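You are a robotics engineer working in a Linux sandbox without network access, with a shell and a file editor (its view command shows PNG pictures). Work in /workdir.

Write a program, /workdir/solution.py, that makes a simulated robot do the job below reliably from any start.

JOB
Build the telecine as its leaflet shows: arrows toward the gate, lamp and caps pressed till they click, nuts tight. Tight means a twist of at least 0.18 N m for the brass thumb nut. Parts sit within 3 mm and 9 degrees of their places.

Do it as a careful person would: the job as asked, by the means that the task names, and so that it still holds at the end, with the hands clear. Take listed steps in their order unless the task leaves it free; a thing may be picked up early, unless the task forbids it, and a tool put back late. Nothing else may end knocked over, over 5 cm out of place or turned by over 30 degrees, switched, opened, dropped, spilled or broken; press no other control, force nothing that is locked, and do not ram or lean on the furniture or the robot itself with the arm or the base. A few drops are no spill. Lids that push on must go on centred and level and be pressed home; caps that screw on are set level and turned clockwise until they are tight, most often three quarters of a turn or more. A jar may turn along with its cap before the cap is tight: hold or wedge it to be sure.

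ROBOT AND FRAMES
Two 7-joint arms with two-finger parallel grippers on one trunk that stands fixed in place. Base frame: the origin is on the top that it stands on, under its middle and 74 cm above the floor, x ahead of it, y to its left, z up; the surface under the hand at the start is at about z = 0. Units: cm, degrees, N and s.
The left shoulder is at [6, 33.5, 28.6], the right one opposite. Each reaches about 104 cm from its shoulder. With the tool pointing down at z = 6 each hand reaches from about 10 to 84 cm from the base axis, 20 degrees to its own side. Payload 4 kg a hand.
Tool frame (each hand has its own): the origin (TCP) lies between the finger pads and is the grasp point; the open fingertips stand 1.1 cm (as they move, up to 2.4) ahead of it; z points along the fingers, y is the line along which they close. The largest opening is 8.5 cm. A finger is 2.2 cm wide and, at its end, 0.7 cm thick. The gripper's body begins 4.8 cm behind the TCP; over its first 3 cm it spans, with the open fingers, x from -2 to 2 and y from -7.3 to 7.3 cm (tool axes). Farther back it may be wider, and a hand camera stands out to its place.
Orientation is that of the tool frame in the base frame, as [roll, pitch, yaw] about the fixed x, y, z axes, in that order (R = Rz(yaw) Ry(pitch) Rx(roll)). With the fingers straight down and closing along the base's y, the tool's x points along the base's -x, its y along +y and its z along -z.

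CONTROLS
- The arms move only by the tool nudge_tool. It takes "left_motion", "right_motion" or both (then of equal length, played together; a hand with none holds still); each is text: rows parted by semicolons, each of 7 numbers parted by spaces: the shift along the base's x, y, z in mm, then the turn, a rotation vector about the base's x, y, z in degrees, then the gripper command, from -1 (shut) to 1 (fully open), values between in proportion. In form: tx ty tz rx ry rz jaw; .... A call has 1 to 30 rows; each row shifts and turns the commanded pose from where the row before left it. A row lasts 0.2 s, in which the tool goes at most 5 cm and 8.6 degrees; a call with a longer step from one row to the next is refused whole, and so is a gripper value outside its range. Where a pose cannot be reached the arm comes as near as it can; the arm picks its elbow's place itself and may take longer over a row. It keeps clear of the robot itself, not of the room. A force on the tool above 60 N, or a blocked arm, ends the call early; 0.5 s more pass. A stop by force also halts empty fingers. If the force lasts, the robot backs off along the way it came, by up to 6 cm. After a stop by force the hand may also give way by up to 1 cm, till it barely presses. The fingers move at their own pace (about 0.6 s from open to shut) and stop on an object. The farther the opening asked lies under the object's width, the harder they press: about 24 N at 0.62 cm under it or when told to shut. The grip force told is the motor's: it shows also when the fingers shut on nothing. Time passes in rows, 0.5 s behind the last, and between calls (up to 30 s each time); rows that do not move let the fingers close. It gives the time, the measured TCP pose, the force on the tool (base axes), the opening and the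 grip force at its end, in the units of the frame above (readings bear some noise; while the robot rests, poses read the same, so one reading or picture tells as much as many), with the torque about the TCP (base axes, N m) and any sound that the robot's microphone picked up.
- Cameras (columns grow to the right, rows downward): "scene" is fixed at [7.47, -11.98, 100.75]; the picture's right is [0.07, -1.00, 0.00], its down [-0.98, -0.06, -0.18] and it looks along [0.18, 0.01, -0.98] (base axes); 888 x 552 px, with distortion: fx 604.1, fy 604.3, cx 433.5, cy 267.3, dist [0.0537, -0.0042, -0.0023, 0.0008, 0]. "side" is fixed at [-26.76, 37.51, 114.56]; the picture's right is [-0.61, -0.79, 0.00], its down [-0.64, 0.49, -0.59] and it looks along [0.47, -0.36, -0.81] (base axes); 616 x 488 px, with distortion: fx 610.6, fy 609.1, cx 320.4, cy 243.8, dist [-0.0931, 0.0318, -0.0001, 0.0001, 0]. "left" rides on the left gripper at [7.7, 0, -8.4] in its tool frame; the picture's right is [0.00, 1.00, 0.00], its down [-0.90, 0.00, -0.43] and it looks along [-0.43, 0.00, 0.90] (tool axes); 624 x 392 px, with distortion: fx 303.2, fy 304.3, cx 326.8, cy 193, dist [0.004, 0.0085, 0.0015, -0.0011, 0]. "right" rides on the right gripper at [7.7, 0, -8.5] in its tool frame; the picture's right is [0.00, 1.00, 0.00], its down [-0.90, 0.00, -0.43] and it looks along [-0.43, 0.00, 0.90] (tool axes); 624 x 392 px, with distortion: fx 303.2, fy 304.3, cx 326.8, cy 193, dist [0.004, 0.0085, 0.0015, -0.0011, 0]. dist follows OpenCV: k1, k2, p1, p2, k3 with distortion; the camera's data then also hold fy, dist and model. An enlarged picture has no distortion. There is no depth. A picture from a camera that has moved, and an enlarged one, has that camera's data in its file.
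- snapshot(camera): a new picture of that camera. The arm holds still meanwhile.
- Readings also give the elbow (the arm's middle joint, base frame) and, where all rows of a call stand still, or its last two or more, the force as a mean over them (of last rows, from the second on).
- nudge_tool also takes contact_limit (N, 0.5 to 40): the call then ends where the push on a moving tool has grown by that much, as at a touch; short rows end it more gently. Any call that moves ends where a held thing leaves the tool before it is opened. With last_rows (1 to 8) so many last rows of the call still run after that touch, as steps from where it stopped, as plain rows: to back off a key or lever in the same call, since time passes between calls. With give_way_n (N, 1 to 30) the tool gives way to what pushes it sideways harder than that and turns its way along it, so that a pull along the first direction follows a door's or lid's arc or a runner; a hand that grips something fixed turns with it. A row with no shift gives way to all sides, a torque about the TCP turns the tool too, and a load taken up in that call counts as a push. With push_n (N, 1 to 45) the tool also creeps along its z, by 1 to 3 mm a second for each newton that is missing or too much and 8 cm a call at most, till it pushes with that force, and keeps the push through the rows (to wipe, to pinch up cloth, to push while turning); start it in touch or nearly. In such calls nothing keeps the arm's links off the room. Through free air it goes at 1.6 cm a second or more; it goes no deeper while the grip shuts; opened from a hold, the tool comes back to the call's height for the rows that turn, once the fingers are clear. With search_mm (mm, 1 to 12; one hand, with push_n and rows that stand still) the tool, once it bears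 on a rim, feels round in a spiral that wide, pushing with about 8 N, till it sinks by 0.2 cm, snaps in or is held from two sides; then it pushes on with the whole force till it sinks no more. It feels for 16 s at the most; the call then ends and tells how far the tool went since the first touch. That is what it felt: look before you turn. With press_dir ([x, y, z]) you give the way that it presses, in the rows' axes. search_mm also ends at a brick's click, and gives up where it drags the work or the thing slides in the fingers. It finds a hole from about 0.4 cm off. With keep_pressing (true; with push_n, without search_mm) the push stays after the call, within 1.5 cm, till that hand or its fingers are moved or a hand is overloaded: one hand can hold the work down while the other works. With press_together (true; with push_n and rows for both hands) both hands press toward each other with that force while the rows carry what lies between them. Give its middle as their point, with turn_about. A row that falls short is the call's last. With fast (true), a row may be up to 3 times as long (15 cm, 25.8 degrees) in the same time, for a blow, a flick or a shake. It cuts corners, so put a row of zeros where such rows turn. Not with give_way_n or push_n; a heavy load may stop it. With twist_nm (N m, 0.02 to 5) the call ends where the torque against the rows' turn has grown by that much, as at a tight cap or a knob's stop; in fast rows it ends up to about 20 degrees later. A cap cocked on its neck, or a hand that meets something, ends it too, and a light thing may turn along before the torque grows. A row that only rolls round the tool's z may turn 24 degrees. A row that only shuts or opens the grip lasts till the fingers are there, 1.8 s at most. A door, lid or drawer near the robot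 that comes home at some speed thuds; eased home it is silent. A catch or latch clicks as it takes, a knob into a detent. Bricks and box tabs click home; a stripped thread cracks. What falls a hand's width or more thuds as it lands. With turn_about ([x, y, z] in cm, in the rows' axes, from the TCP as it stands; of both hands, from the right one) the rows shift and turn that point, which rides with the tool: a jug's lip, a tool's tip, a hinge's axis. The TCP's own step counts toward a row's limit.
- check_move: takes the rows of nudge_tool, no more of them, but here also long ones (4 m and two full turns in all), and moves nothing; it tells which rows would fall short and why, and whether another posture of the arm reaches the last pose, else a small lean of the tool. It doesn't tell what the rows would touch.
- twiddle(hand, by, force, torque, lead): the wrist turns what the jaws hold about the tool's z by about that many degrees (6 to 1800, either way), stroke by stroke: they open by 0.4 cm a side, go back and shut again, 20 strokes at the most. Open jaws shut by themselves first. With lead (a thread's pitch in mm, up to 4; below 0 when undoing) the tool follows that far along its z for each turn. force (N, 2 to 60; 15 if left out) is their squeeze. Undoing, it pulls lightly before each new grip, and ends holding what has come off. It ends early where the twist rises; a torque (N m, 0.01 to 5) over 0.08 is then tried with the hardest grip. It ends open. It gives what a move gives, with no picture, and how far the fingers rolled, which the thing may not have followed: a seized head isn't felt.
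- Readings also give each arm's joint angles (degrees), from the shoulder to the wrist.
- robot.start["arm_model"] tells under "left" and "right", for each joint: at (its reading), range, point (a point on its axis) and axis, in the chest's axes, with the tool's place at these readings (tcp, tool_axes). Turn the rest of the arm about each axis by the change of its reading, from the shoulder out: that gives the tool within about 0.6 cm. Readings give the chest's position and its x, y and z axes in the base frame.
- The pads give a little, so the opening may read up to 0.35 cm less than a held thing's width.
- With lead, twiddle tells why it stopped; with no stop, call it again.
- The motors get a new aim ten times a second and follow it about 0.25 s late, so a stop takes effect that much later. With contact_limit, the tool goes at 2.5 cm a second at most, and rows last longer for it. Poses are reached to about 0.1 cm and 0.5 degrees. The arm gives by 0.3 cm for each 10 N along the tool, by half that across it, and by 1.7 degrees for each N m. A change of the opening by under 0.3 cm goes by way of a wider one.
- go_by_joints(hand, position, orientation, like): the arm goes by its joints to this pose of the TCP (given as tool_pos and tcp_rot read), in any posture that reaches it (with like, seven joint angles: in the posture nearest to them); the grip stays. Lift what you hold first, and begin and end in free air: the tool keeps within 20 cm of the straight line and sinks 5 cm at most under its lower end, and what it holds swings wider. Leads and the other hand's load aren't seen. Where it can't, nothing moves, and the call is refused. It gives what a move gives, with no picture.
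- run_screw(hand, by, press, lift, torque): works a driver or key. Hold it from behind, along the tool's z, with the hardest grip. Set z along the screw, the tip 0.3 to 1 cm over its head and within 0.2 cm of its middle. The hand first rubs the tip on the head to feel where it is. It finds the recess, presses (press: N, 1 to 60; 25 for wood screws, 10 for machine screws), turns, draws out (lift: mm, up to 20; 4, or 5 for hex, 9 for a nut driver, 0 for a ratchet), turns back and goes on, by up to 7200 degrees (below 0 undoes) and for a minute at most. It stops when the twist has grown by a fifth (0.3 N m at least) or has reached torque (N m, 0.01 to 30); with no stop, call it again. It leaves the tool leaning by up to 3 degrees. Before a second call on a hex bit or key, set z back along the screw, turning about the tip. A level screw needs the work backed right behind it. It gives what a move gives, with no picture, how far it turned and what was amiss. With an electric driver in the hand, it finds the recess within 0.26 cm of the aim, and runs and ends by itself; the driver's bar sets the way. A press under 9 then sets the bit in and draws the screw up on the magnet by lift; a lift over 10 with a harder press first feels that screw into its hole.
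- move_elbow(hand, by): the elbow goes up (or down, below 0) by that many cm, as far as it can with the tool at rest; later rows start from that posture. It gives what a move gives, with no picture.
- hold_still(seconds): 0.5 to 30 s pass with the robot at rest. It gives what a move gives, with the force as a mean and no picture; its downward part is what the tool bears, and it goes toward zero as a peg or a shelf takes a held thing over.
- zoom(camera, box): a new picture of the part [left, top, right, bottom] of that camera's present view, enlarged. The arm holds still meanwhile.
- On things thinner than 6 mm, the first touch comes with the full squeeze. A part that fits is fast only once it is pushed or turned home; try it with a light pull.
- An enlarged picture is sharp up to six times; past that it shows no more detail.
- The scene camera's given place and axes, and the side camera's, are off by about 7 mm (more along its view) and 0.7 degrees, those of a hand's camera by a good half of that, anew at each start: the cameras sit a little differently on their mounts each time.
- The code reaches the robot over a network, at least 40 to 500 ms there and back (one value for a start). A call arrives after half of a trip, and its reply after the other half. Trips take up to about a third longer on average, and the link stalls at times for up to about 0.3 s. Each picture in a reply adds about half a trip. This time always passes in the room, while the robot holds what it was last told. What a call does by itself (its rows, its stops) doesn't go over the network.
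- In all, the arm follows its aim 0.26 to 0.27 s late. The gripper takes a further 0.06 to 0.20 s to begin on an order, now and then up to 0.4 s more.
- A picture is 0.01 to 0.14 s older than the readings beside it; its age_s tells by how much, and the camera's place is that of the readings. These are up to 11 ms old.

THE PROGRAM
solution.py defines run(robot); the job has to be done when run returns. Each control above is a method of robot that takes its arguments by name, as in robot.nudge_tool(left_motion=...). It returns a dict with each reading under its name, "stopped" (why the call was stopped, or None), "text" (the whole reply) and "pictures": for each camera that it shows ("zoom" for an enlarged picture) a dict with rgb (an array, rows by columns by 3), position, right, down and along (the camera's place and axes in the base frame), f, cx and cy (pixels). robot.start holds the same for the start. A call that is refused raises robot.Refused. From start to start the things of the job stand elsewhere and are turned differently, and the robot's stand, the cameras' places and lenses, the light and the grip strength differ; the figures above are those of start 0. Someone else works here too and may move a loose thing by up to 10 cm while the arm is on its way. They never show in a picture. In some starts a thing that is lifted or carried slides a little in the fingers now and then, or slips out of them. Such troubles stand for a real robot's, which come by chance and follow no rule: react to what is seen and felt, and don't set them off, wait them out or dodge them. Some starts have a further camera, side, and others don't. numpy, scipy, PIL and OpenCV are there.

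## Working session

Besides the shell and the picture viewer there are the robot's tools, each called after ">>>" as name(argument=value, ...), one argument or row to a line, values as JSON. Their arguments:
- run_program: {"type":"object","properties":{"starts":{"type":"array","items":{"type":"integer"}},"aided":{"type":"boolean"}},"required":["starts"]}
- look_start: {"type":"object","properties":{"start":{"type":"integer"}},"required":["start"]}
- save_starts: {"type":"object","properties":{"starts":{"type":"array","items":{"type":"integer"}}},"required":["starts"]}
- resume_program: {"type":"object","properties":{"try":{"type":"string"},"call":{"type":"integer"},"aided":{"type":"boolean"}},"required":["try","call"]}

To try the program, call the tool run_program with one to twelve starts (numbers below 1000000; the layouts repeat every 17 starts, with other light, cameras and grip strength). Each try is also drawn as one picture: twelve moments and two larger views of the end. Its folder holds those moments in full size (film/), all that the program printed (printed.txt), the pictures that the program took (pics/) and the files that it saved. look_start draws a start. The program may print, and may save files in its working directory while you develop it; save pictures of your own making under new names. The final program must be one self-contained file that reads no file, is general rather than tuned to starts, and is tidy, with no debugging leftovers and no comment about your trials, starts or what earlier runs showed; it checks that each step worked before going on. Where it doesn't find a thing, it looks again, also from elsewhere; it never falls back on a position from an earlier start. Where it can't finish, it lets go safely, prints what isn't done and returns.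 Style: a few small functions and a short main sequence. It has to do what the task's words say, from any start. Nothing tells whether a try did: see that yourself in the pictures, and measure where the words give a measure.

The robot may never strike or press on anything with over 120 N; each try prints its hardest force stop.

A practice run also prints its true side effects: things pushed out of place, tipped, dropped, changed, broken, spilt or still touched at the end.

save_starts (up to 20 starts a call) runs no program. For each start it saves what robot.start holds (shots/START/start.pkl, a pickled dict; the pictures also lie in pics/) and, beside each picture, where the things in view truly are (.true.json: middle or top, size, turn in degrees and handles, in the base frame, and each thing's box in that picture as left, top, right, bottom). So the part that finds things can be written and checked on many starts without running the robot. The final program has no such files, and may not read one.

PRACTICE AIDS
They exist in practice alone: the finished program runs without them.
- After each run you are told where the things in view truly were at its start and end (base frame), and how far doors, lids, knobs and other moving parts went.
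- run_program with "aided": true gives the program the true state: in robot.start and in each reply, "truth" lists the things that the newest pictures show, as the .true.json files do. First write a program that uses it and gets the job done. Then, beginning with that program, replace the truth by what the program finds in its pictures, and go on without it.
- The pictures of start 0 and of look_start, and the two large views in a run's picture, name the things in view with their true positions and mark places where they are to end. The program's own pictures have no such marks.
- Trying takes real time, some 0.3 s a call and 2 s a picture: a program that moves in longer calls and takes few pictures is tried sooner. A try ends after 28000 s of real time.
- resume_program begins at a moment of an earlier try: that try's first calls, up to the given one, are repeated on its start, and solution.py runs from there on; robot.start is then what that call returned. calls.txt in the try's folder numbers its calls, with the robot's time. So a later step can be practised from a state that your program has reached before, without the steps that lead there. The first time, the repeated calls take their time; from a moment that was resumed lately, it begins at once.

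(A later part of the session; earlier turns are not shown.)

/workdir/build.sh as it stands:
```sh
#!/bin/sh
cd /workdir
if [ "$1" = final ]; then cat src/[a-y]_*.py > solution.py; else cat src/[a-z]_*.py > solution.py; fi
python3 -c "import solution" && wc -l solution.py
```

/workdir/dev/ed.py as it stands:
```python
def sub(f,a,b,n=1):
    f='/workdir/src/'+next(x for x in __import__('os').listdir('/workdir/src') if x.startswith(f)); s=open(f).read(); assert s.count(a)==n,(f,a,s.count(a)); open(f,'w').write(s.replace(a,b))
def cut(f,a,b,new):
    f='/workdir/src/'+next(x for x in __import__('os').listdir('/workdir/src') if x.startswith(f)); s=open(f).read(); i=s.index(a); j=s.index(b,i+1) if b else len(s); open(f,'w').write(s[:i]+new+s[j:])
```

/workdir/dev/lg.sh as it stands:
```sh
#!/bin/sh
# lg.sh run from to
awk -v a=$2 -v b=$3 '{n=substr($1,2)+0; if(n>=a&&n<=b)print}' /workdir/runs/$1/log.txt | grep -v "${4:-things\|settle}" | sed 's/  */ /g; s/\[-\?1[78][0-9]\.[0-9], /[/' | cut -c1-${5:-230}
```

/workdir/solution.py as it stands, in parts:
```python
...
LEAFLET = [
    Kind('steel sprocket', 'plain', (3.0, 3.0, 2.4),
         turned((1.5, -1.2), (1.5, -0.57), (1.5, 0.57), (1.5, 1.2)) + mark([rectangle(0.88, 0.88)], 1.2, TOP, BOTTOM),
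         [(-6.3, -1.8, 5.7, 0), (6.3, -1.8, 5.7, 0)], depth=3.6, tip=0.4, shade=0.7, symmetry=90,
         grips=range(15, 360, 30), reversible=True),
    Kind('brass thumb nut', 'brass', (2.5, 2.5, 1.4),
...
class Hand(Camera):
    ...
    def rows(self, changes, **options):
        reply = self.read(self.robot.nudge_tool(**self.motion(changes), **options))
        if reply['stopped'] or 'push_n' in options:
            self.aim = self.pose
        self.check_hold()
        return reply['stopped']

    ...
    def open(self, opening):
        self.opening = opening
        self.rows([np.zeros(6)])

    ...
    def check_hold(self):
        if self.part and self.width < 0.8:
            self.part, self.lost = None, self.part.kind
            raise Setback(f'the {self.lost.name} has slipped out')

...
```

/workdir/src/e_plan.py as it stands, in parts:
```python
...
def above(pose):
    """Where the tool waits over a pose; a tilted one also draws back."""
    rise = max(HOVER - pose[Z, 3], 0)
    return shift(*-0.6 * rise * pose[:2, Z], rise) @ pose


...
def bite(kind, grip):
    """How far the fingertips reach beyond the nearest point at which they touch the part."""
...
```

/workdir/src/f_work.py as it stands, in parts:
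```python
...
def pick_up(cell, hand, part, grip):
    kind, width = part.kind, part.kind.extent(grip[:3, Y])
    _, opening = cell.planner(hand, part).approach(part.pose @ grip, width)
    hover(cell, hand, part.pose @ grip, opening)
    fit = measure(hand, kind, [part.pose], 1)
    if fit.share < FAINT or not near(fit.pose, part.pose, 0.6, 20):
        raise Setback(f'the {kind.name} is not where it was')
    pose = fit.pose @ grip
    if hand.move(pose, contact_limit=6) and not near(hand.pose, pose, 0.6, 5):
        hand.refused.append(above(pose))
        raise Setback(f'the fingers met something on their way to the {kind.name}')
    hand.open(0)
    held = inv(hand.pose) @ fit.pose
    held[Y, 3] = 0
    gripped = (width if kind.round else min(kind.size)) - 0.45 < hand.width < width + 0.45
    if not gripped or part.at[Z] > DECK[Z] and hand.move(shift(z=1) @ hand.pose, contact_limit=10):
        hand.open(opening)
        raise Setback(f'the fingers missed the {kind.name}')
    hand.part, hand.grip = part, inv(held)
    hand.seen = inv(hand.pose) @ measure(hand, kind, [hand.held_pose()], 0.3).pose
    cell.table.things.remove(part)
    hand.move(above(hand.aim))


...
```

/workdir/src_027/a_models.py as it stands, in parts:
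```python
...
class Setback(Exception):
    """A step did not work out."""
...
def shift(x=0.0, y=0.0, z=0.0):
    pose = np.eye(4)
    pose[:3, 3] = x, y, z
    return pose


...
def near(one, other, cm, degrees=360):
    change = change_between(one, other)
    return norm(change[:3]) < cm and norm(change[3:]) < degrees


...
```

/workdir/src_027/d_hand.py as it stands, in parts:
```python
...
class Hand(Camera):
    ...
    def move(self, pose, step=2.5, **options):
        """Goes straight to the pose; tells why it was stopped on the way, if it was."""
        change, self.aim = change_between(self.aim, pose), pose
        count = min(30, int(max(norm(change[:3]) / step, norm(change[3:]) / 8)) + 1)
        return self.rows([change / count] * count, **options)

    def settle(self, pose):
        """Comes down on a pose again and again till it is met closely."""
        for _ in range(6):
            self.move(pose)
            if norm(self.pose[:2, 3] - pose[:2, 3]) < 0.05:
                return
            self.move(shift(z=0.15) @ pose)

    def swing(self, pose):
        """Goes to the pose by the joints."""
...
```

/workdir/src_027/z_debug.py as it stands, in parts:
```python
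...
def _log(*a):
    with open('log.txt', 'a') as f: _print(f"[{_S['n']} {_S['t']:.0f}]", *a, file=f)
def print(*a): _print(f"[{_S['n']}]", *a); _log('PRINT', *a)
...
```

```bash
cd /workdir && ls runs | grep ^027; grep -n "PRINT" runs/027_start173/log.txt | cut -c1-150; sh dev/lg.sh 027_start173 1 100 | sed -n 30,75p
```

```text
027_start172
027_start173
027_start181
027_start182
027_start183
027_start184
027_start185
027_start186
027_start190
027_start192
027_start197
027_start207
178:[185 425] PRINT Setback: the brass thumb nut has slipped out.
276:[272 589] PRINT Setback: the brass thumb nut has slipped out.
302:[294 618] PRINT Setback: the fingers missed the brass thumb nut.
326:[319 668] PRINT Setback: the fingers missed the brass thumb nut.
344:[335 695] PRINT Setback: the fingers missed the brass thumb nut.
363:[353 725] PRINT Setback: the brass thumb nut has slipped out.
390:[377 757] PRINT Setback: the brass thumb nut has slipped out.
417:[401 790] PRINT Setback: the brass thumb nut has slipped out.
466:[448 871] PRINT Setback: the brass thumb nut has slipped out.
644:[634 1332] PRINT Setback: the green lens block has slipped out.
1000:[1011 1830] PRINT The telecine is built.
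1001:[1011 1830] PRINT END t 1830.3 wall 2736 cpu 168
[31 76] . r pick_up/open [19.01, 0.89, 2.75] [0.0, 35.1] F [0.7, -0.5, 0.0] w 3.08 34.8 
[33 76] fit pick_up steel sprocket 14.1 0.85 [19.07 0.98 1.2 ] y79.7 t0.0 up [ 0. -0. 1.] d [ 0. 0.05 -0. 0. -0. -0.33]
[34 79] . r pick_up/move [19.0, 1.13, 15.05] [0.0, 35.1] F [0.2, -0.3, -1.1] w 3.08 34.8 
[35 82] . r swing/swing [37.77, -22.9, 14.97] [-0.1, -46.4] F [-0.8, 0.5, -0.1] w 3.08 35.2 q[ 19. 16. 2. 120. -0. 43. -64.]
[37 82] deck 1 [ 36.12 -16.6 0. ] y88.7 t0.0 0.65 
[39 82] fit check_grip steel sprocket 15.5 0.87 [ 37.87 -22.95 13.46] y-1.8 t-0.1 up [-0. -0. 1.] d [0. 0. 0.04 0. 0. 0. ]
[40 85] . r insert/move [37.68, -22.87, 12.0] [-0.1, -46.3] F [0.4, 1.1, -0.7] w 3.08 34.7 
[42 85] fit check_grip steel sprocket 15.4 0.87 [ 37.78 -22.92 10.52] y-1.7 t-0.1 up [-0. -0. 1.] d [-0. 0. 0.07 0. 0. 0. ]
[43 86] . r insert/move [37.73, -22.94, 11.35] [-0.1, -46.3] F [1.2, 0.1, -1.2] w 3.08 35.3 
[51 98] . r push_in/push [37.79, -22.93, 7.26] [-0.1, -46.3] F [-2.0, -0.5, 5.6] w 3.08 34.8 
[52 100] . r let_go/open [37.78, -22.93, 7.26] [-0.1, -46.3] F [0.3, -0.4, 0.1] w 3.92 0.0 
[53 101] . r lift/move [37.81, -22.75, 9.4] [-0.2, -46.3] F [0.1, 0.0, -0.8] w 3.92 0.1 
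[54 102] . r lift/move [37.87, -22.89, 14.84] [-0.2, -46.3] F [-0.6, 0.2, 0.3] w 3.92 0.1 
[56 102] fit sits steel sprocket 11.3 0.81 [ 37.83 -22.96 5.7 ] y-1.9 t0.0 up [0. 0. 1.] d [ 0.05 -0.02 -0. 0. 0. -0.56]
[56 102] fit sits steel sprocket 3.9 0.67 [ 38.17 -23.24 6.5 ] y-8.5 t0.0 up [0. 0. 1.] d [ 0.39 -0.3 0. 0. 0. -7.18]
[56 102] DONE steel sprocket (-6.3, -1.8, 5.7, 0)
[58 107] . r swing/swing [20.48, 6.45, 14.99] [0.0, 14.8] F [-0.2, 0.4, 0.0] w 3.92 0.0 q[ 70. 26. -0. 105. 0. 49. -55.]
[59 108] . r hover/open [20.47, 6.46, 14.99] [0.0, 14.8] F [0.6, -0.4, -0.6] w 5.01 0.1 
[62 108] fit identify steel sprocket 12.5 0.88 [20.45 6.4 1.2 ] y16.4 t0.0 up [0. 0. 1.]
[62 108] SEEN steel sprocket [20.48 6.41 1.4 ] -> [20.45 6.4 1.2 ] y16.4 t0.0 [0. 0. 1.] 12.5 0.88 TRUE 
[62 108] PLAN steel sprocket right [20.45 6.4 2.73] y1.4 t0.0 -> None
[63 111] . r swing/swing [20.43, 6.44, 14.97] [0.0, 1.5] F [1.0, 0.7, -0.2] w 5.01 0.0 q[ 70. 26. 1. 105. -0. 49. -68.]
[64 112] . r hover/open [20.45, 6.43, 14.98] [0.0, 1.6] F [0.3, -0.2, -0.8] w 4.12 0.1 
[67 112] fit pick_up steel sprocket 14.2 0.91 [20.42 6.39 1.2 ] y15.5 t0.0 up [0. 0. 1.] d [-0.03 -0.01 0. 0. 0. -0.87]
[68 118] . r pick_up/move [20.17, 6.46, 2.7] [0.1, 0.6] F [-0.1, -0.3, 0.1] w 4.12 0.1 
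[69 119] . r pick_up/open [20.28, 6.46, 2.72] [0.0, 0.6] F [-0.2, -0.1, 0.8] w 3.08 34.6 
[71 119] fit pick_up steel sprocket 16.0 0.89 [20.45 6.48 1.2 ] y15.2 t-0.0 up [-0. -0. 1.] d [ 0.03 0.02 -0. -0. 0. -0.33]
[72 122] . r pick_up/move [20.58, 6.16, 15.01] [0.0, 0.6] F [0.3, -0.3, -1.2] w 3.08 34.8 
[73 124] . r swing/swing [37.98, -10.32, 14.95] [-0.2, -15.9] F [0.0, 0.4, -0.6] w 3.08 34.1 q[ 36. 23. 0. 110. 0. 47. -51.]
[75 124] deck 1 [ 36.15 -16.57 0. ] y88.7 t0.0 0.67 
[77 124] fit check_grip steel sprocket 15.8 0.89 [ 38.15 -10.35 13.48] y-1.3 t0.2 up [ 0. -0. 1.] d [0. 0. 0.05 0. 0. 0. ]
[78 127] . r insert/move [37.97, -10.42, 11.94] [-0.1, -16.4] F [-0.7, 0.8, -1.1] w 3.08 34.8 
[80 127] fit check_grip steel sprocket 14.4 0.87 [ 38.14 -10.45 10.5 ] y-1.8 t0.1 up [ 0. -0. 1.] d [0. 0. 0.08 0. 0. 0. ]
[81 129] . r insert/move [38.01, -10.37, 11.32] [-0.1, -16.4] F [0.4, 0.4, -0.5] w 3.08 34.5 
[94 145] . r push_in/push [37.95, -10.3, 7.18] [-0.1, -16.4] F [-1.1, -4.5, 7.6] w 3.08 34.9 
[95 147] . r let_go/open [37.96, -10.29, 7.18] [-0.1, -16.4] F [0.1, -0.1, 0.4] w 3.88 0.1 
[96 148] . r lift/move [38.11, -10.22, 9.37] [-0.2, -16.4] F [-0.1, 0.0, -0.4] w 3.88 0.0 
[97 149] . r lift/move [37.93, -10.2, 14.64] [-0.2, -16.4] F [0.5, -0.4, -0.2] w 3.88 0.1 
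[99 149] fit sits steel sprocket 14.0 0.85 [ 38.1 -10.3 5.7] y-2.0 t0.0 up [0. 0. 1.] d [ 0.01 0.01 -0. 0. 0. -0.73]
[99 149] fit sits steel sprocket 4.5 0.71 [ 38.55 -10.43 6.5 ] y-0.5 t0.0 up [0. 0. 1.] d [ 0.46 -0.11 0. 0. 0. 0.8 ]
[99 149] DONE steel sprocket (6.3, -1.8, 5.7, 0)
```

```bash
cd /workdir && sh dev/lg.sh 027_start173 43 50 things; sh dev/lg.sh 027_start173 81 93 things;  sh dev/lg.sh 027_start173 284 295 things
```

```text
[43 86] . r insert/move [37.73, -22.94, 11.35] [-0.1, -46.3] F [1.2, 0.1, -1.2] w 3.08 35.3 
[44 87] . r settle/move [37.7, -22.96, 11.04] [-0.1, -46.3] F [-0.6, -0.2, -1.5] w 3.08 34.9 
[45 88] . r settle/move [37.83, -22.96, 11.24] [-0.2, -46.3] F [0.1, 0.1, -1.3] w 3.08 34.6 
[46 89] . r settle/move [37.81, -22.98, 11.07] [-0.1, -46.3] F [-0.5, -0.5, -1.2] w 3.08 34.7 
[47 90] . r settle/move [37.82, -22.97, 11.28] [-0.2, -46.3] F [-0.3, -0.4, -0.7] w 3.08 34.7 
[48 91] . r settle/move [37.81, -22.87, 11.09] [-0.1, -46.3] F [0.4, 0.5, -1.0] w 3.08 34.3 
[49 92] . r settle/move [37.84, -22.88, 11.28] [-0.2, -46.3] F [-0.1, 0.7, -1.5] w 3.08 34.6 
[50 92] . r settle/move [37.78, -22.89, 11.11] [-0.1, -46.3] F [0.3, 0.2, -1.4] w 3.08 34.5 
[81 129] . r insert/move [38.01, -10.37, 11.32] [-0.1, -16.4] F [0.4, 0.4, -0.5] w 3.08 34.5 
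[82 130] . r settle/move [38.03, -10.32, 10.92] [-0.1, -16.4] F [0.5, 1.0, -1.2] w 3.08 34.7 
[83 130] . r settle/move [37.9, -10.31, 11.13] [-0.1, -16.4] F [0.8, -0.4, -1.0] w 3.08 34.8 
[84 131] . r settle/move [37.92, -10.32, 10.94] [-0.1, -16.4] F [0.1, -0.3, -1.1] w 3.08 34.7 
[85 132] . r settle/move [37.9, -10.24, 11.14] [-0.1, -16.4] F [-0.6, 0.3, -0.7] w 3.08 34.8 
[86 133] . r settle/move [37.89, -10.21, 11.09] [-0.1, -16.4] F [0.2, 0.1, -1.6] w 3.08 34.5 
[87 134] . r settle/move [37.98, -10.24, 11.15] [-0.1, -16.4] F [-0.6, 0.6, -0.9] w 3.08 34.8 
[88 135] . r settle/move [37.97, -10.21, 10.99] [-0.1, -16.4] F [0.0, 0.1, 0.0] w 3.08 34.9 
[89 136] . r settle/move [37.99, -10.34, 11.18] [-0.1, -16.4] F [0.5, -0.2, -1.8] w 3.08 35.2 
[90 137] . r settle/move [37.85, -10.31, 11.01] [-0.1, -16.4] F [-0.8, 0.3, -0.6] w 3.08 35.2 
[91 138] . r settle/move [37.99, -10.22, 11.21] [-0.1, -16.4] F [-0.7, -0.1, -1.1] w 3.08 34.6 
[92 138] . r settle/move [38.01, -10.19, 10.98] [-0.1, -16.4] F [0.9, 0.0, -1.2] w 3.08 35.3 
[93 139] . r settle/move [38.0, -10.22, 11.18] [-0.1, -16.4] F [-0.8, 0.8, -0.8] w 3.08 34.3 
[286 598] fit identify brass thumb nut 13.5 0.97 [52.21 13.83 0.7 ] y1.8 t0.0 up [0. 0. 1.]
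[286 598] fit best_of brass thumb nut -0.1 0.60 [52.03 14.39 1.25] y17.5 t0.0 up [0. 1. 0.] d [-0.23 0.44 0. 0. 0. 17.52]
[286 598] fit best_of brass thumb nut 23.2 0.95 [52.18 13.74 0.7 ] y1.1 t0.0 up [ 0. 0. -1.] d [-0.08 -0.21 -0. 0. 0. 1.11]
[286 598] SEEN brass thumb nut [52.26 13.95 1.4 ] -> [52.18 13.74 0.7 ] y1.1 t0.0 [ 0. 0. -1.] 23.2 0.95 TRUE 
[286 598] PLAN brass thumb nut left [51.24 12.76 2.77] y46.1 t40.0 -> [36.5 5. 1.25] y-60.0 t-45.0
[287 608] . l swing/swing [47.96, 9.35, 15.0] [-39.9, 46.1] F [-0.2, -0.3, -0.8] w 5.05 0.1 q[ 54. 38. 2. 99. 46. 60. -128.]
[288 608] . l hover/open [47.96, 9.37, 15.0] [-39.9, 46.1] F [-0.2, 0.8, 0.2] w 3.64 0.0 
[291 608] fit pick_up brass thumb nut 20.9 0.92 [52.21 13.71 0.7 ] y0.0 t0.0 up [ 0. 0. -1.] d [ 0.03 -0.03 0. 0. -0. -1.09]
[292 615] . l pick_up/move [51.26, 12.8, 2.82] [-40.0, 45.2] F [0.0, 0.3, -0.4] w 3.64 0.1 
[293 617] . l pick_up/open [51.24, 12.8, 2.79] [-40.0, 44.7] F [0.8, -0.4, -0.6] w 0.0 25.3 
[294 618] . l pick_up/open [51.24, 12.8, 2.78] [-40.0, 44.7] F [-0.1, 0.0, 0.2] w 3.61 0.0 
[294 618] PRINT Setback: the fingers missed the brass thumb nut.
[295 619] . l lift/move [51.34, 12.79, 5.35] [-39.9, 44.8] F [-0.1, 0.1, 0.6] w 3.61 0.1 
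```

```bash
cd /workdir && cat > dev/tmp.py <<'EOF'
from ed import *
sub('d','''        for _ in range(6):
            self.move(pose)
            if norm(self.pose[:2, 3] - pose[:2, 3]) < 0.05:
                return
            self.move(shift(z=0.15) @ pose)
''','''        self.move(pose)
        for _ in range(5):
            if norm(self.pose[:2, 3] - pose[:2, 3]) > 0.05:
                self.move(shift(z=0.15) @ pose)
                self.move(pose)
''')
sub('f','''    if hand.move(pose, contact_limit=6) and not near(hand.pose, pose, 0.6, 5):
        hand.refused.append(above(pose))
        raise Setback(f'the fingers met something on their way to the {kind.name}')
''','''    touched = hand.move(pose, contact_limit=6)
    if touched and not near(hand.pose, pose, 0.6, 5):
        hand.refused.append(above(pose))
        raise Setback(f'the fingers met something on their way to the {kind.name}')
    if not touched and not near(hand.pose, pose, bite(kind, grip) / 4):
        hand.settle(pose)
''')
EOF
python3 dev/tmp.py; ./build.sh; cat dev/x_resume.py; echo ------; cat dev/x_inject.py; ls dev
```

```text
1541 solution.py

_install = install
def install(cell, kind, seat):
    order = [(k, s) for k in LEAFLET for s in k.seats]
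    if not cell.table.seated: cell.table.seated = order[:SKIP]
    i = order.index((kind, seat))
    if SKIP <= i < UPTO: _install(cell, kind, seat)
_plan = Cell.plan
def _plan2(c, part, seat):
    t = c.table
    _pickle.dump(dict(bare=t.bare, room=t.room, deck=t.deck, things=[(x.colour, x.pose, x.width, x.length, x.kind and x.kind.name) for x in t.things]), open(f"table{_S['n']}.pkl", 'wb'))
    return _plan(c, part, seat)
Cell.plan = _plan2
------

_pick = pick_up
def pick_up(cell, hand, part, grip):
    rng = _S.setdefault('rng', np.random.default_rng(int(abs(cell.robot.start['left_tool_pos'][0]) * 1000)))
    _pick(cell, hand, part, grip)
    if rng.random() < .2 and _S['k'] < 4:
        _S['k'] += 1
        seat = next(s for s in part.kind.seats if (part.kind, s) not in cell.table.seated)
        f = max(0, rng.uniform(-.4, 1)); at = hand.pose[:3, 3] * (1 - f) + f * np.r_[cell.table.seat_pose(seat)[:2, 3], 15]
        pose = placed(at, hand.pose)
        if cell.planner(hand).cost(pose, 5) < np.inf: cell.travel(hand, pose)
        d = np.r_[rng.normal(0, .5, 2), 0, rng.normal(0, 2, 3)].clip(-4, 4)
        hand.part = None; hand.opening = hand.width + 1.5; hand.rows([d] * 2); hand.aim = hand.pose
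        print('INJECT', part.kind.name, hand.pose[:3, 3].round())
        hand.open(0); hand.part = part; hand.check_hold()
colours.py
common.py
drops.py
ed.py
fitpath.py
fitpath2.py
fits.py
fix0.npy
grid.py
kin.py
lg.sh
meas.py
mont.py
slips.py
t_deck.py
t_diff.py
t_diff2.py
t_fall.py
t_id.py
t_kin.py
t_lean.py
t_lie.py
t_meas.py
t_ondeck.py
t_park.py
t_part.py
t_plan.py
t_real.py
t_rec.py
t_side.py
t_sim.py
t_slide.py
t_things.py
t_why.py
tmp.py
v0.py
x_drop.py
x_inject.py
x_miss.py
x_probe2.py
x_resume.py
```

```bash
cd /workdir && cat > dev/x_nut.py <<'EOF'

_pick = pick_up
def pick_up(cell, hand, part, grip):
    rng = _S.setdefault('rng', np.random.default_rng(int(abs(cell.robot.start['left_tool_pos'][0]) * 1000)))
    _log('GRIP', part.kind.name, 'up', part.pose[Z, :3].round(1), 'bite %.2f' % bite(part.kind, grip))
    _pick(cell, hand, part, grip)
    if 'nut' in part.kind.name and part.pose[Z, Z] > .9 and _S['k'] < 3:
        _S['k'] += 1
        d = np.r_[rng.normal(0, .5, 2), 0, rng.normal(0, 3, 3)].clip(-6, 6)
        hand.part = None; hand.opening = hand.width + 1.5; hand.rows([d] * 2); hand.aim = hand.pose
        print('INJECT', part.kind.name, hand.pose[:3, 3].round())
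        hand.open(0); hand.part = part; hand.check_hold()
_install = install
def install(cell, kind, seat):
    if kind in LEAFLET[:2]: _install(cell, kind, seat)
EOF
./build.sh; cat dev/x_nut.py >> solution.py; (time python3 dev/t_sim.py 0) 2>&1 | tail -25
```

```text
1541 solution.py
0 s0 bar ((15.7), 'blue[ 38. -41.]r[-14.  33.   0. 128.  -0.  20. -13.][ 38. -41.   3.]5.3') swings 39 legs 50 24s 
1 s0 bar ((10.3), 'orange[ 39. -30.]r[   4.   34.    0.  129.   -0.   18. -141.][ 39. -31.   3.]5.5') swings 42 legs 50 29s >
2 s0 bar ((11.5), 'orange[ 19. -39.]r[-23.  -1.   0. 123.   1.  66. -14.][ 25. -42.  23.]3.6') swings 39 legs 51 20s 
3 s0 bar ((4.3), 'green[ 19. -47.]r[-47.  -1.   0. 143.  -0.  38.  92.][ 19. -47.  15.]3.3') swings 45 legs 69 36s >>
4 s0 bar ((6.1), 'orange[  9. -48.]r[-65.   3.   0. 140.   8.  46.  29.][ 10. -49.  15.]6.1') swings 39 legs 47 23s 
5 s0 bar ((5.6), 'orange[  9. -56.]r[-75.  13.   0. 127.   5.  49.  19.][ 10. -57.  15.]6.8') swings 48 legs 53 34s >>>
6 s0 bar ((10.5), 'green[ 16. -18.]r[ 26. -10.   0. 102.  -0.  88. -40.][ 28. -22.  38.]14.3') swings 42 legs 56 39s >
7 s0 bar ((9.4), 'blue[ 40. -35.]r[ -3.  33.   0. 126.  -0.  21. 104.][ 40. -35.   4.]2.8') swings 39 legs 52 21s 
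8 s0 bar ((10.1), 'orange[ 25. -34.]l[  74.   70.    0.   36.    0.   73. -138.][ 25. -34.   3.]4.2') swings 42 legs 52 21s >
9 s0 bar ((9.9), 'black[ 31. -33.]r[ -1.  30.   0. 143.  -0.   7.  55.][ 31. -33.   3.]5.3') swings 39 legs 53 24s 
10 s0 bar ((3.2), 'black[  7. -44.]r[-45.   4.   0. 143.  13.  51.  20.][ 10. -45.  15.]1.7') swings 42 legs 51 21s >
11 s0 bar ((11.3), 'green[ 18. -30.]l[ 74.  58.   0.  43.  -9.  84. -62.][ 19. -30.  15.]8.5') swings 39 legs 47 19s 
12 s0 bar ((8.9), 'orange[ 22. -86.]r[-85.  53.   0.  82. -26.  51. -66.][ 21. -86.   3.]8.9') swings 39 legs 39 15s 
13 s0 bar ((10.3), 'black[ 34. -31.]r[  4.  31.   0. 137.  -0.  12. -21.][ 34. -31.   3.]4.6') swings 39 legs 47 18s 
14 s0 bar ((13.8), 'orange[ 37. -38.]r[-10.  33.   0. 131.  -0.  16.  85.][ 37. -38.   3.]4.0') swings 39 legs 60 34s 
15 s0 bar ((14.9), 'black[ 41. -44.]r[-17.  36.   0. 122.  -0.  23.  94.][ 41. -43.   3.]4.5') swings 39 legs 47 20s 
16 s0 bar ((10.5), 'green[ 40. -29.]r[  6.  33.   0. 127.  -0.  21.  99.][ 40. -29.   4.]8.7') swings 39 legs 53 20s 

real	3m38.759s
user	5m24.771s
sys	0m1.080s
```

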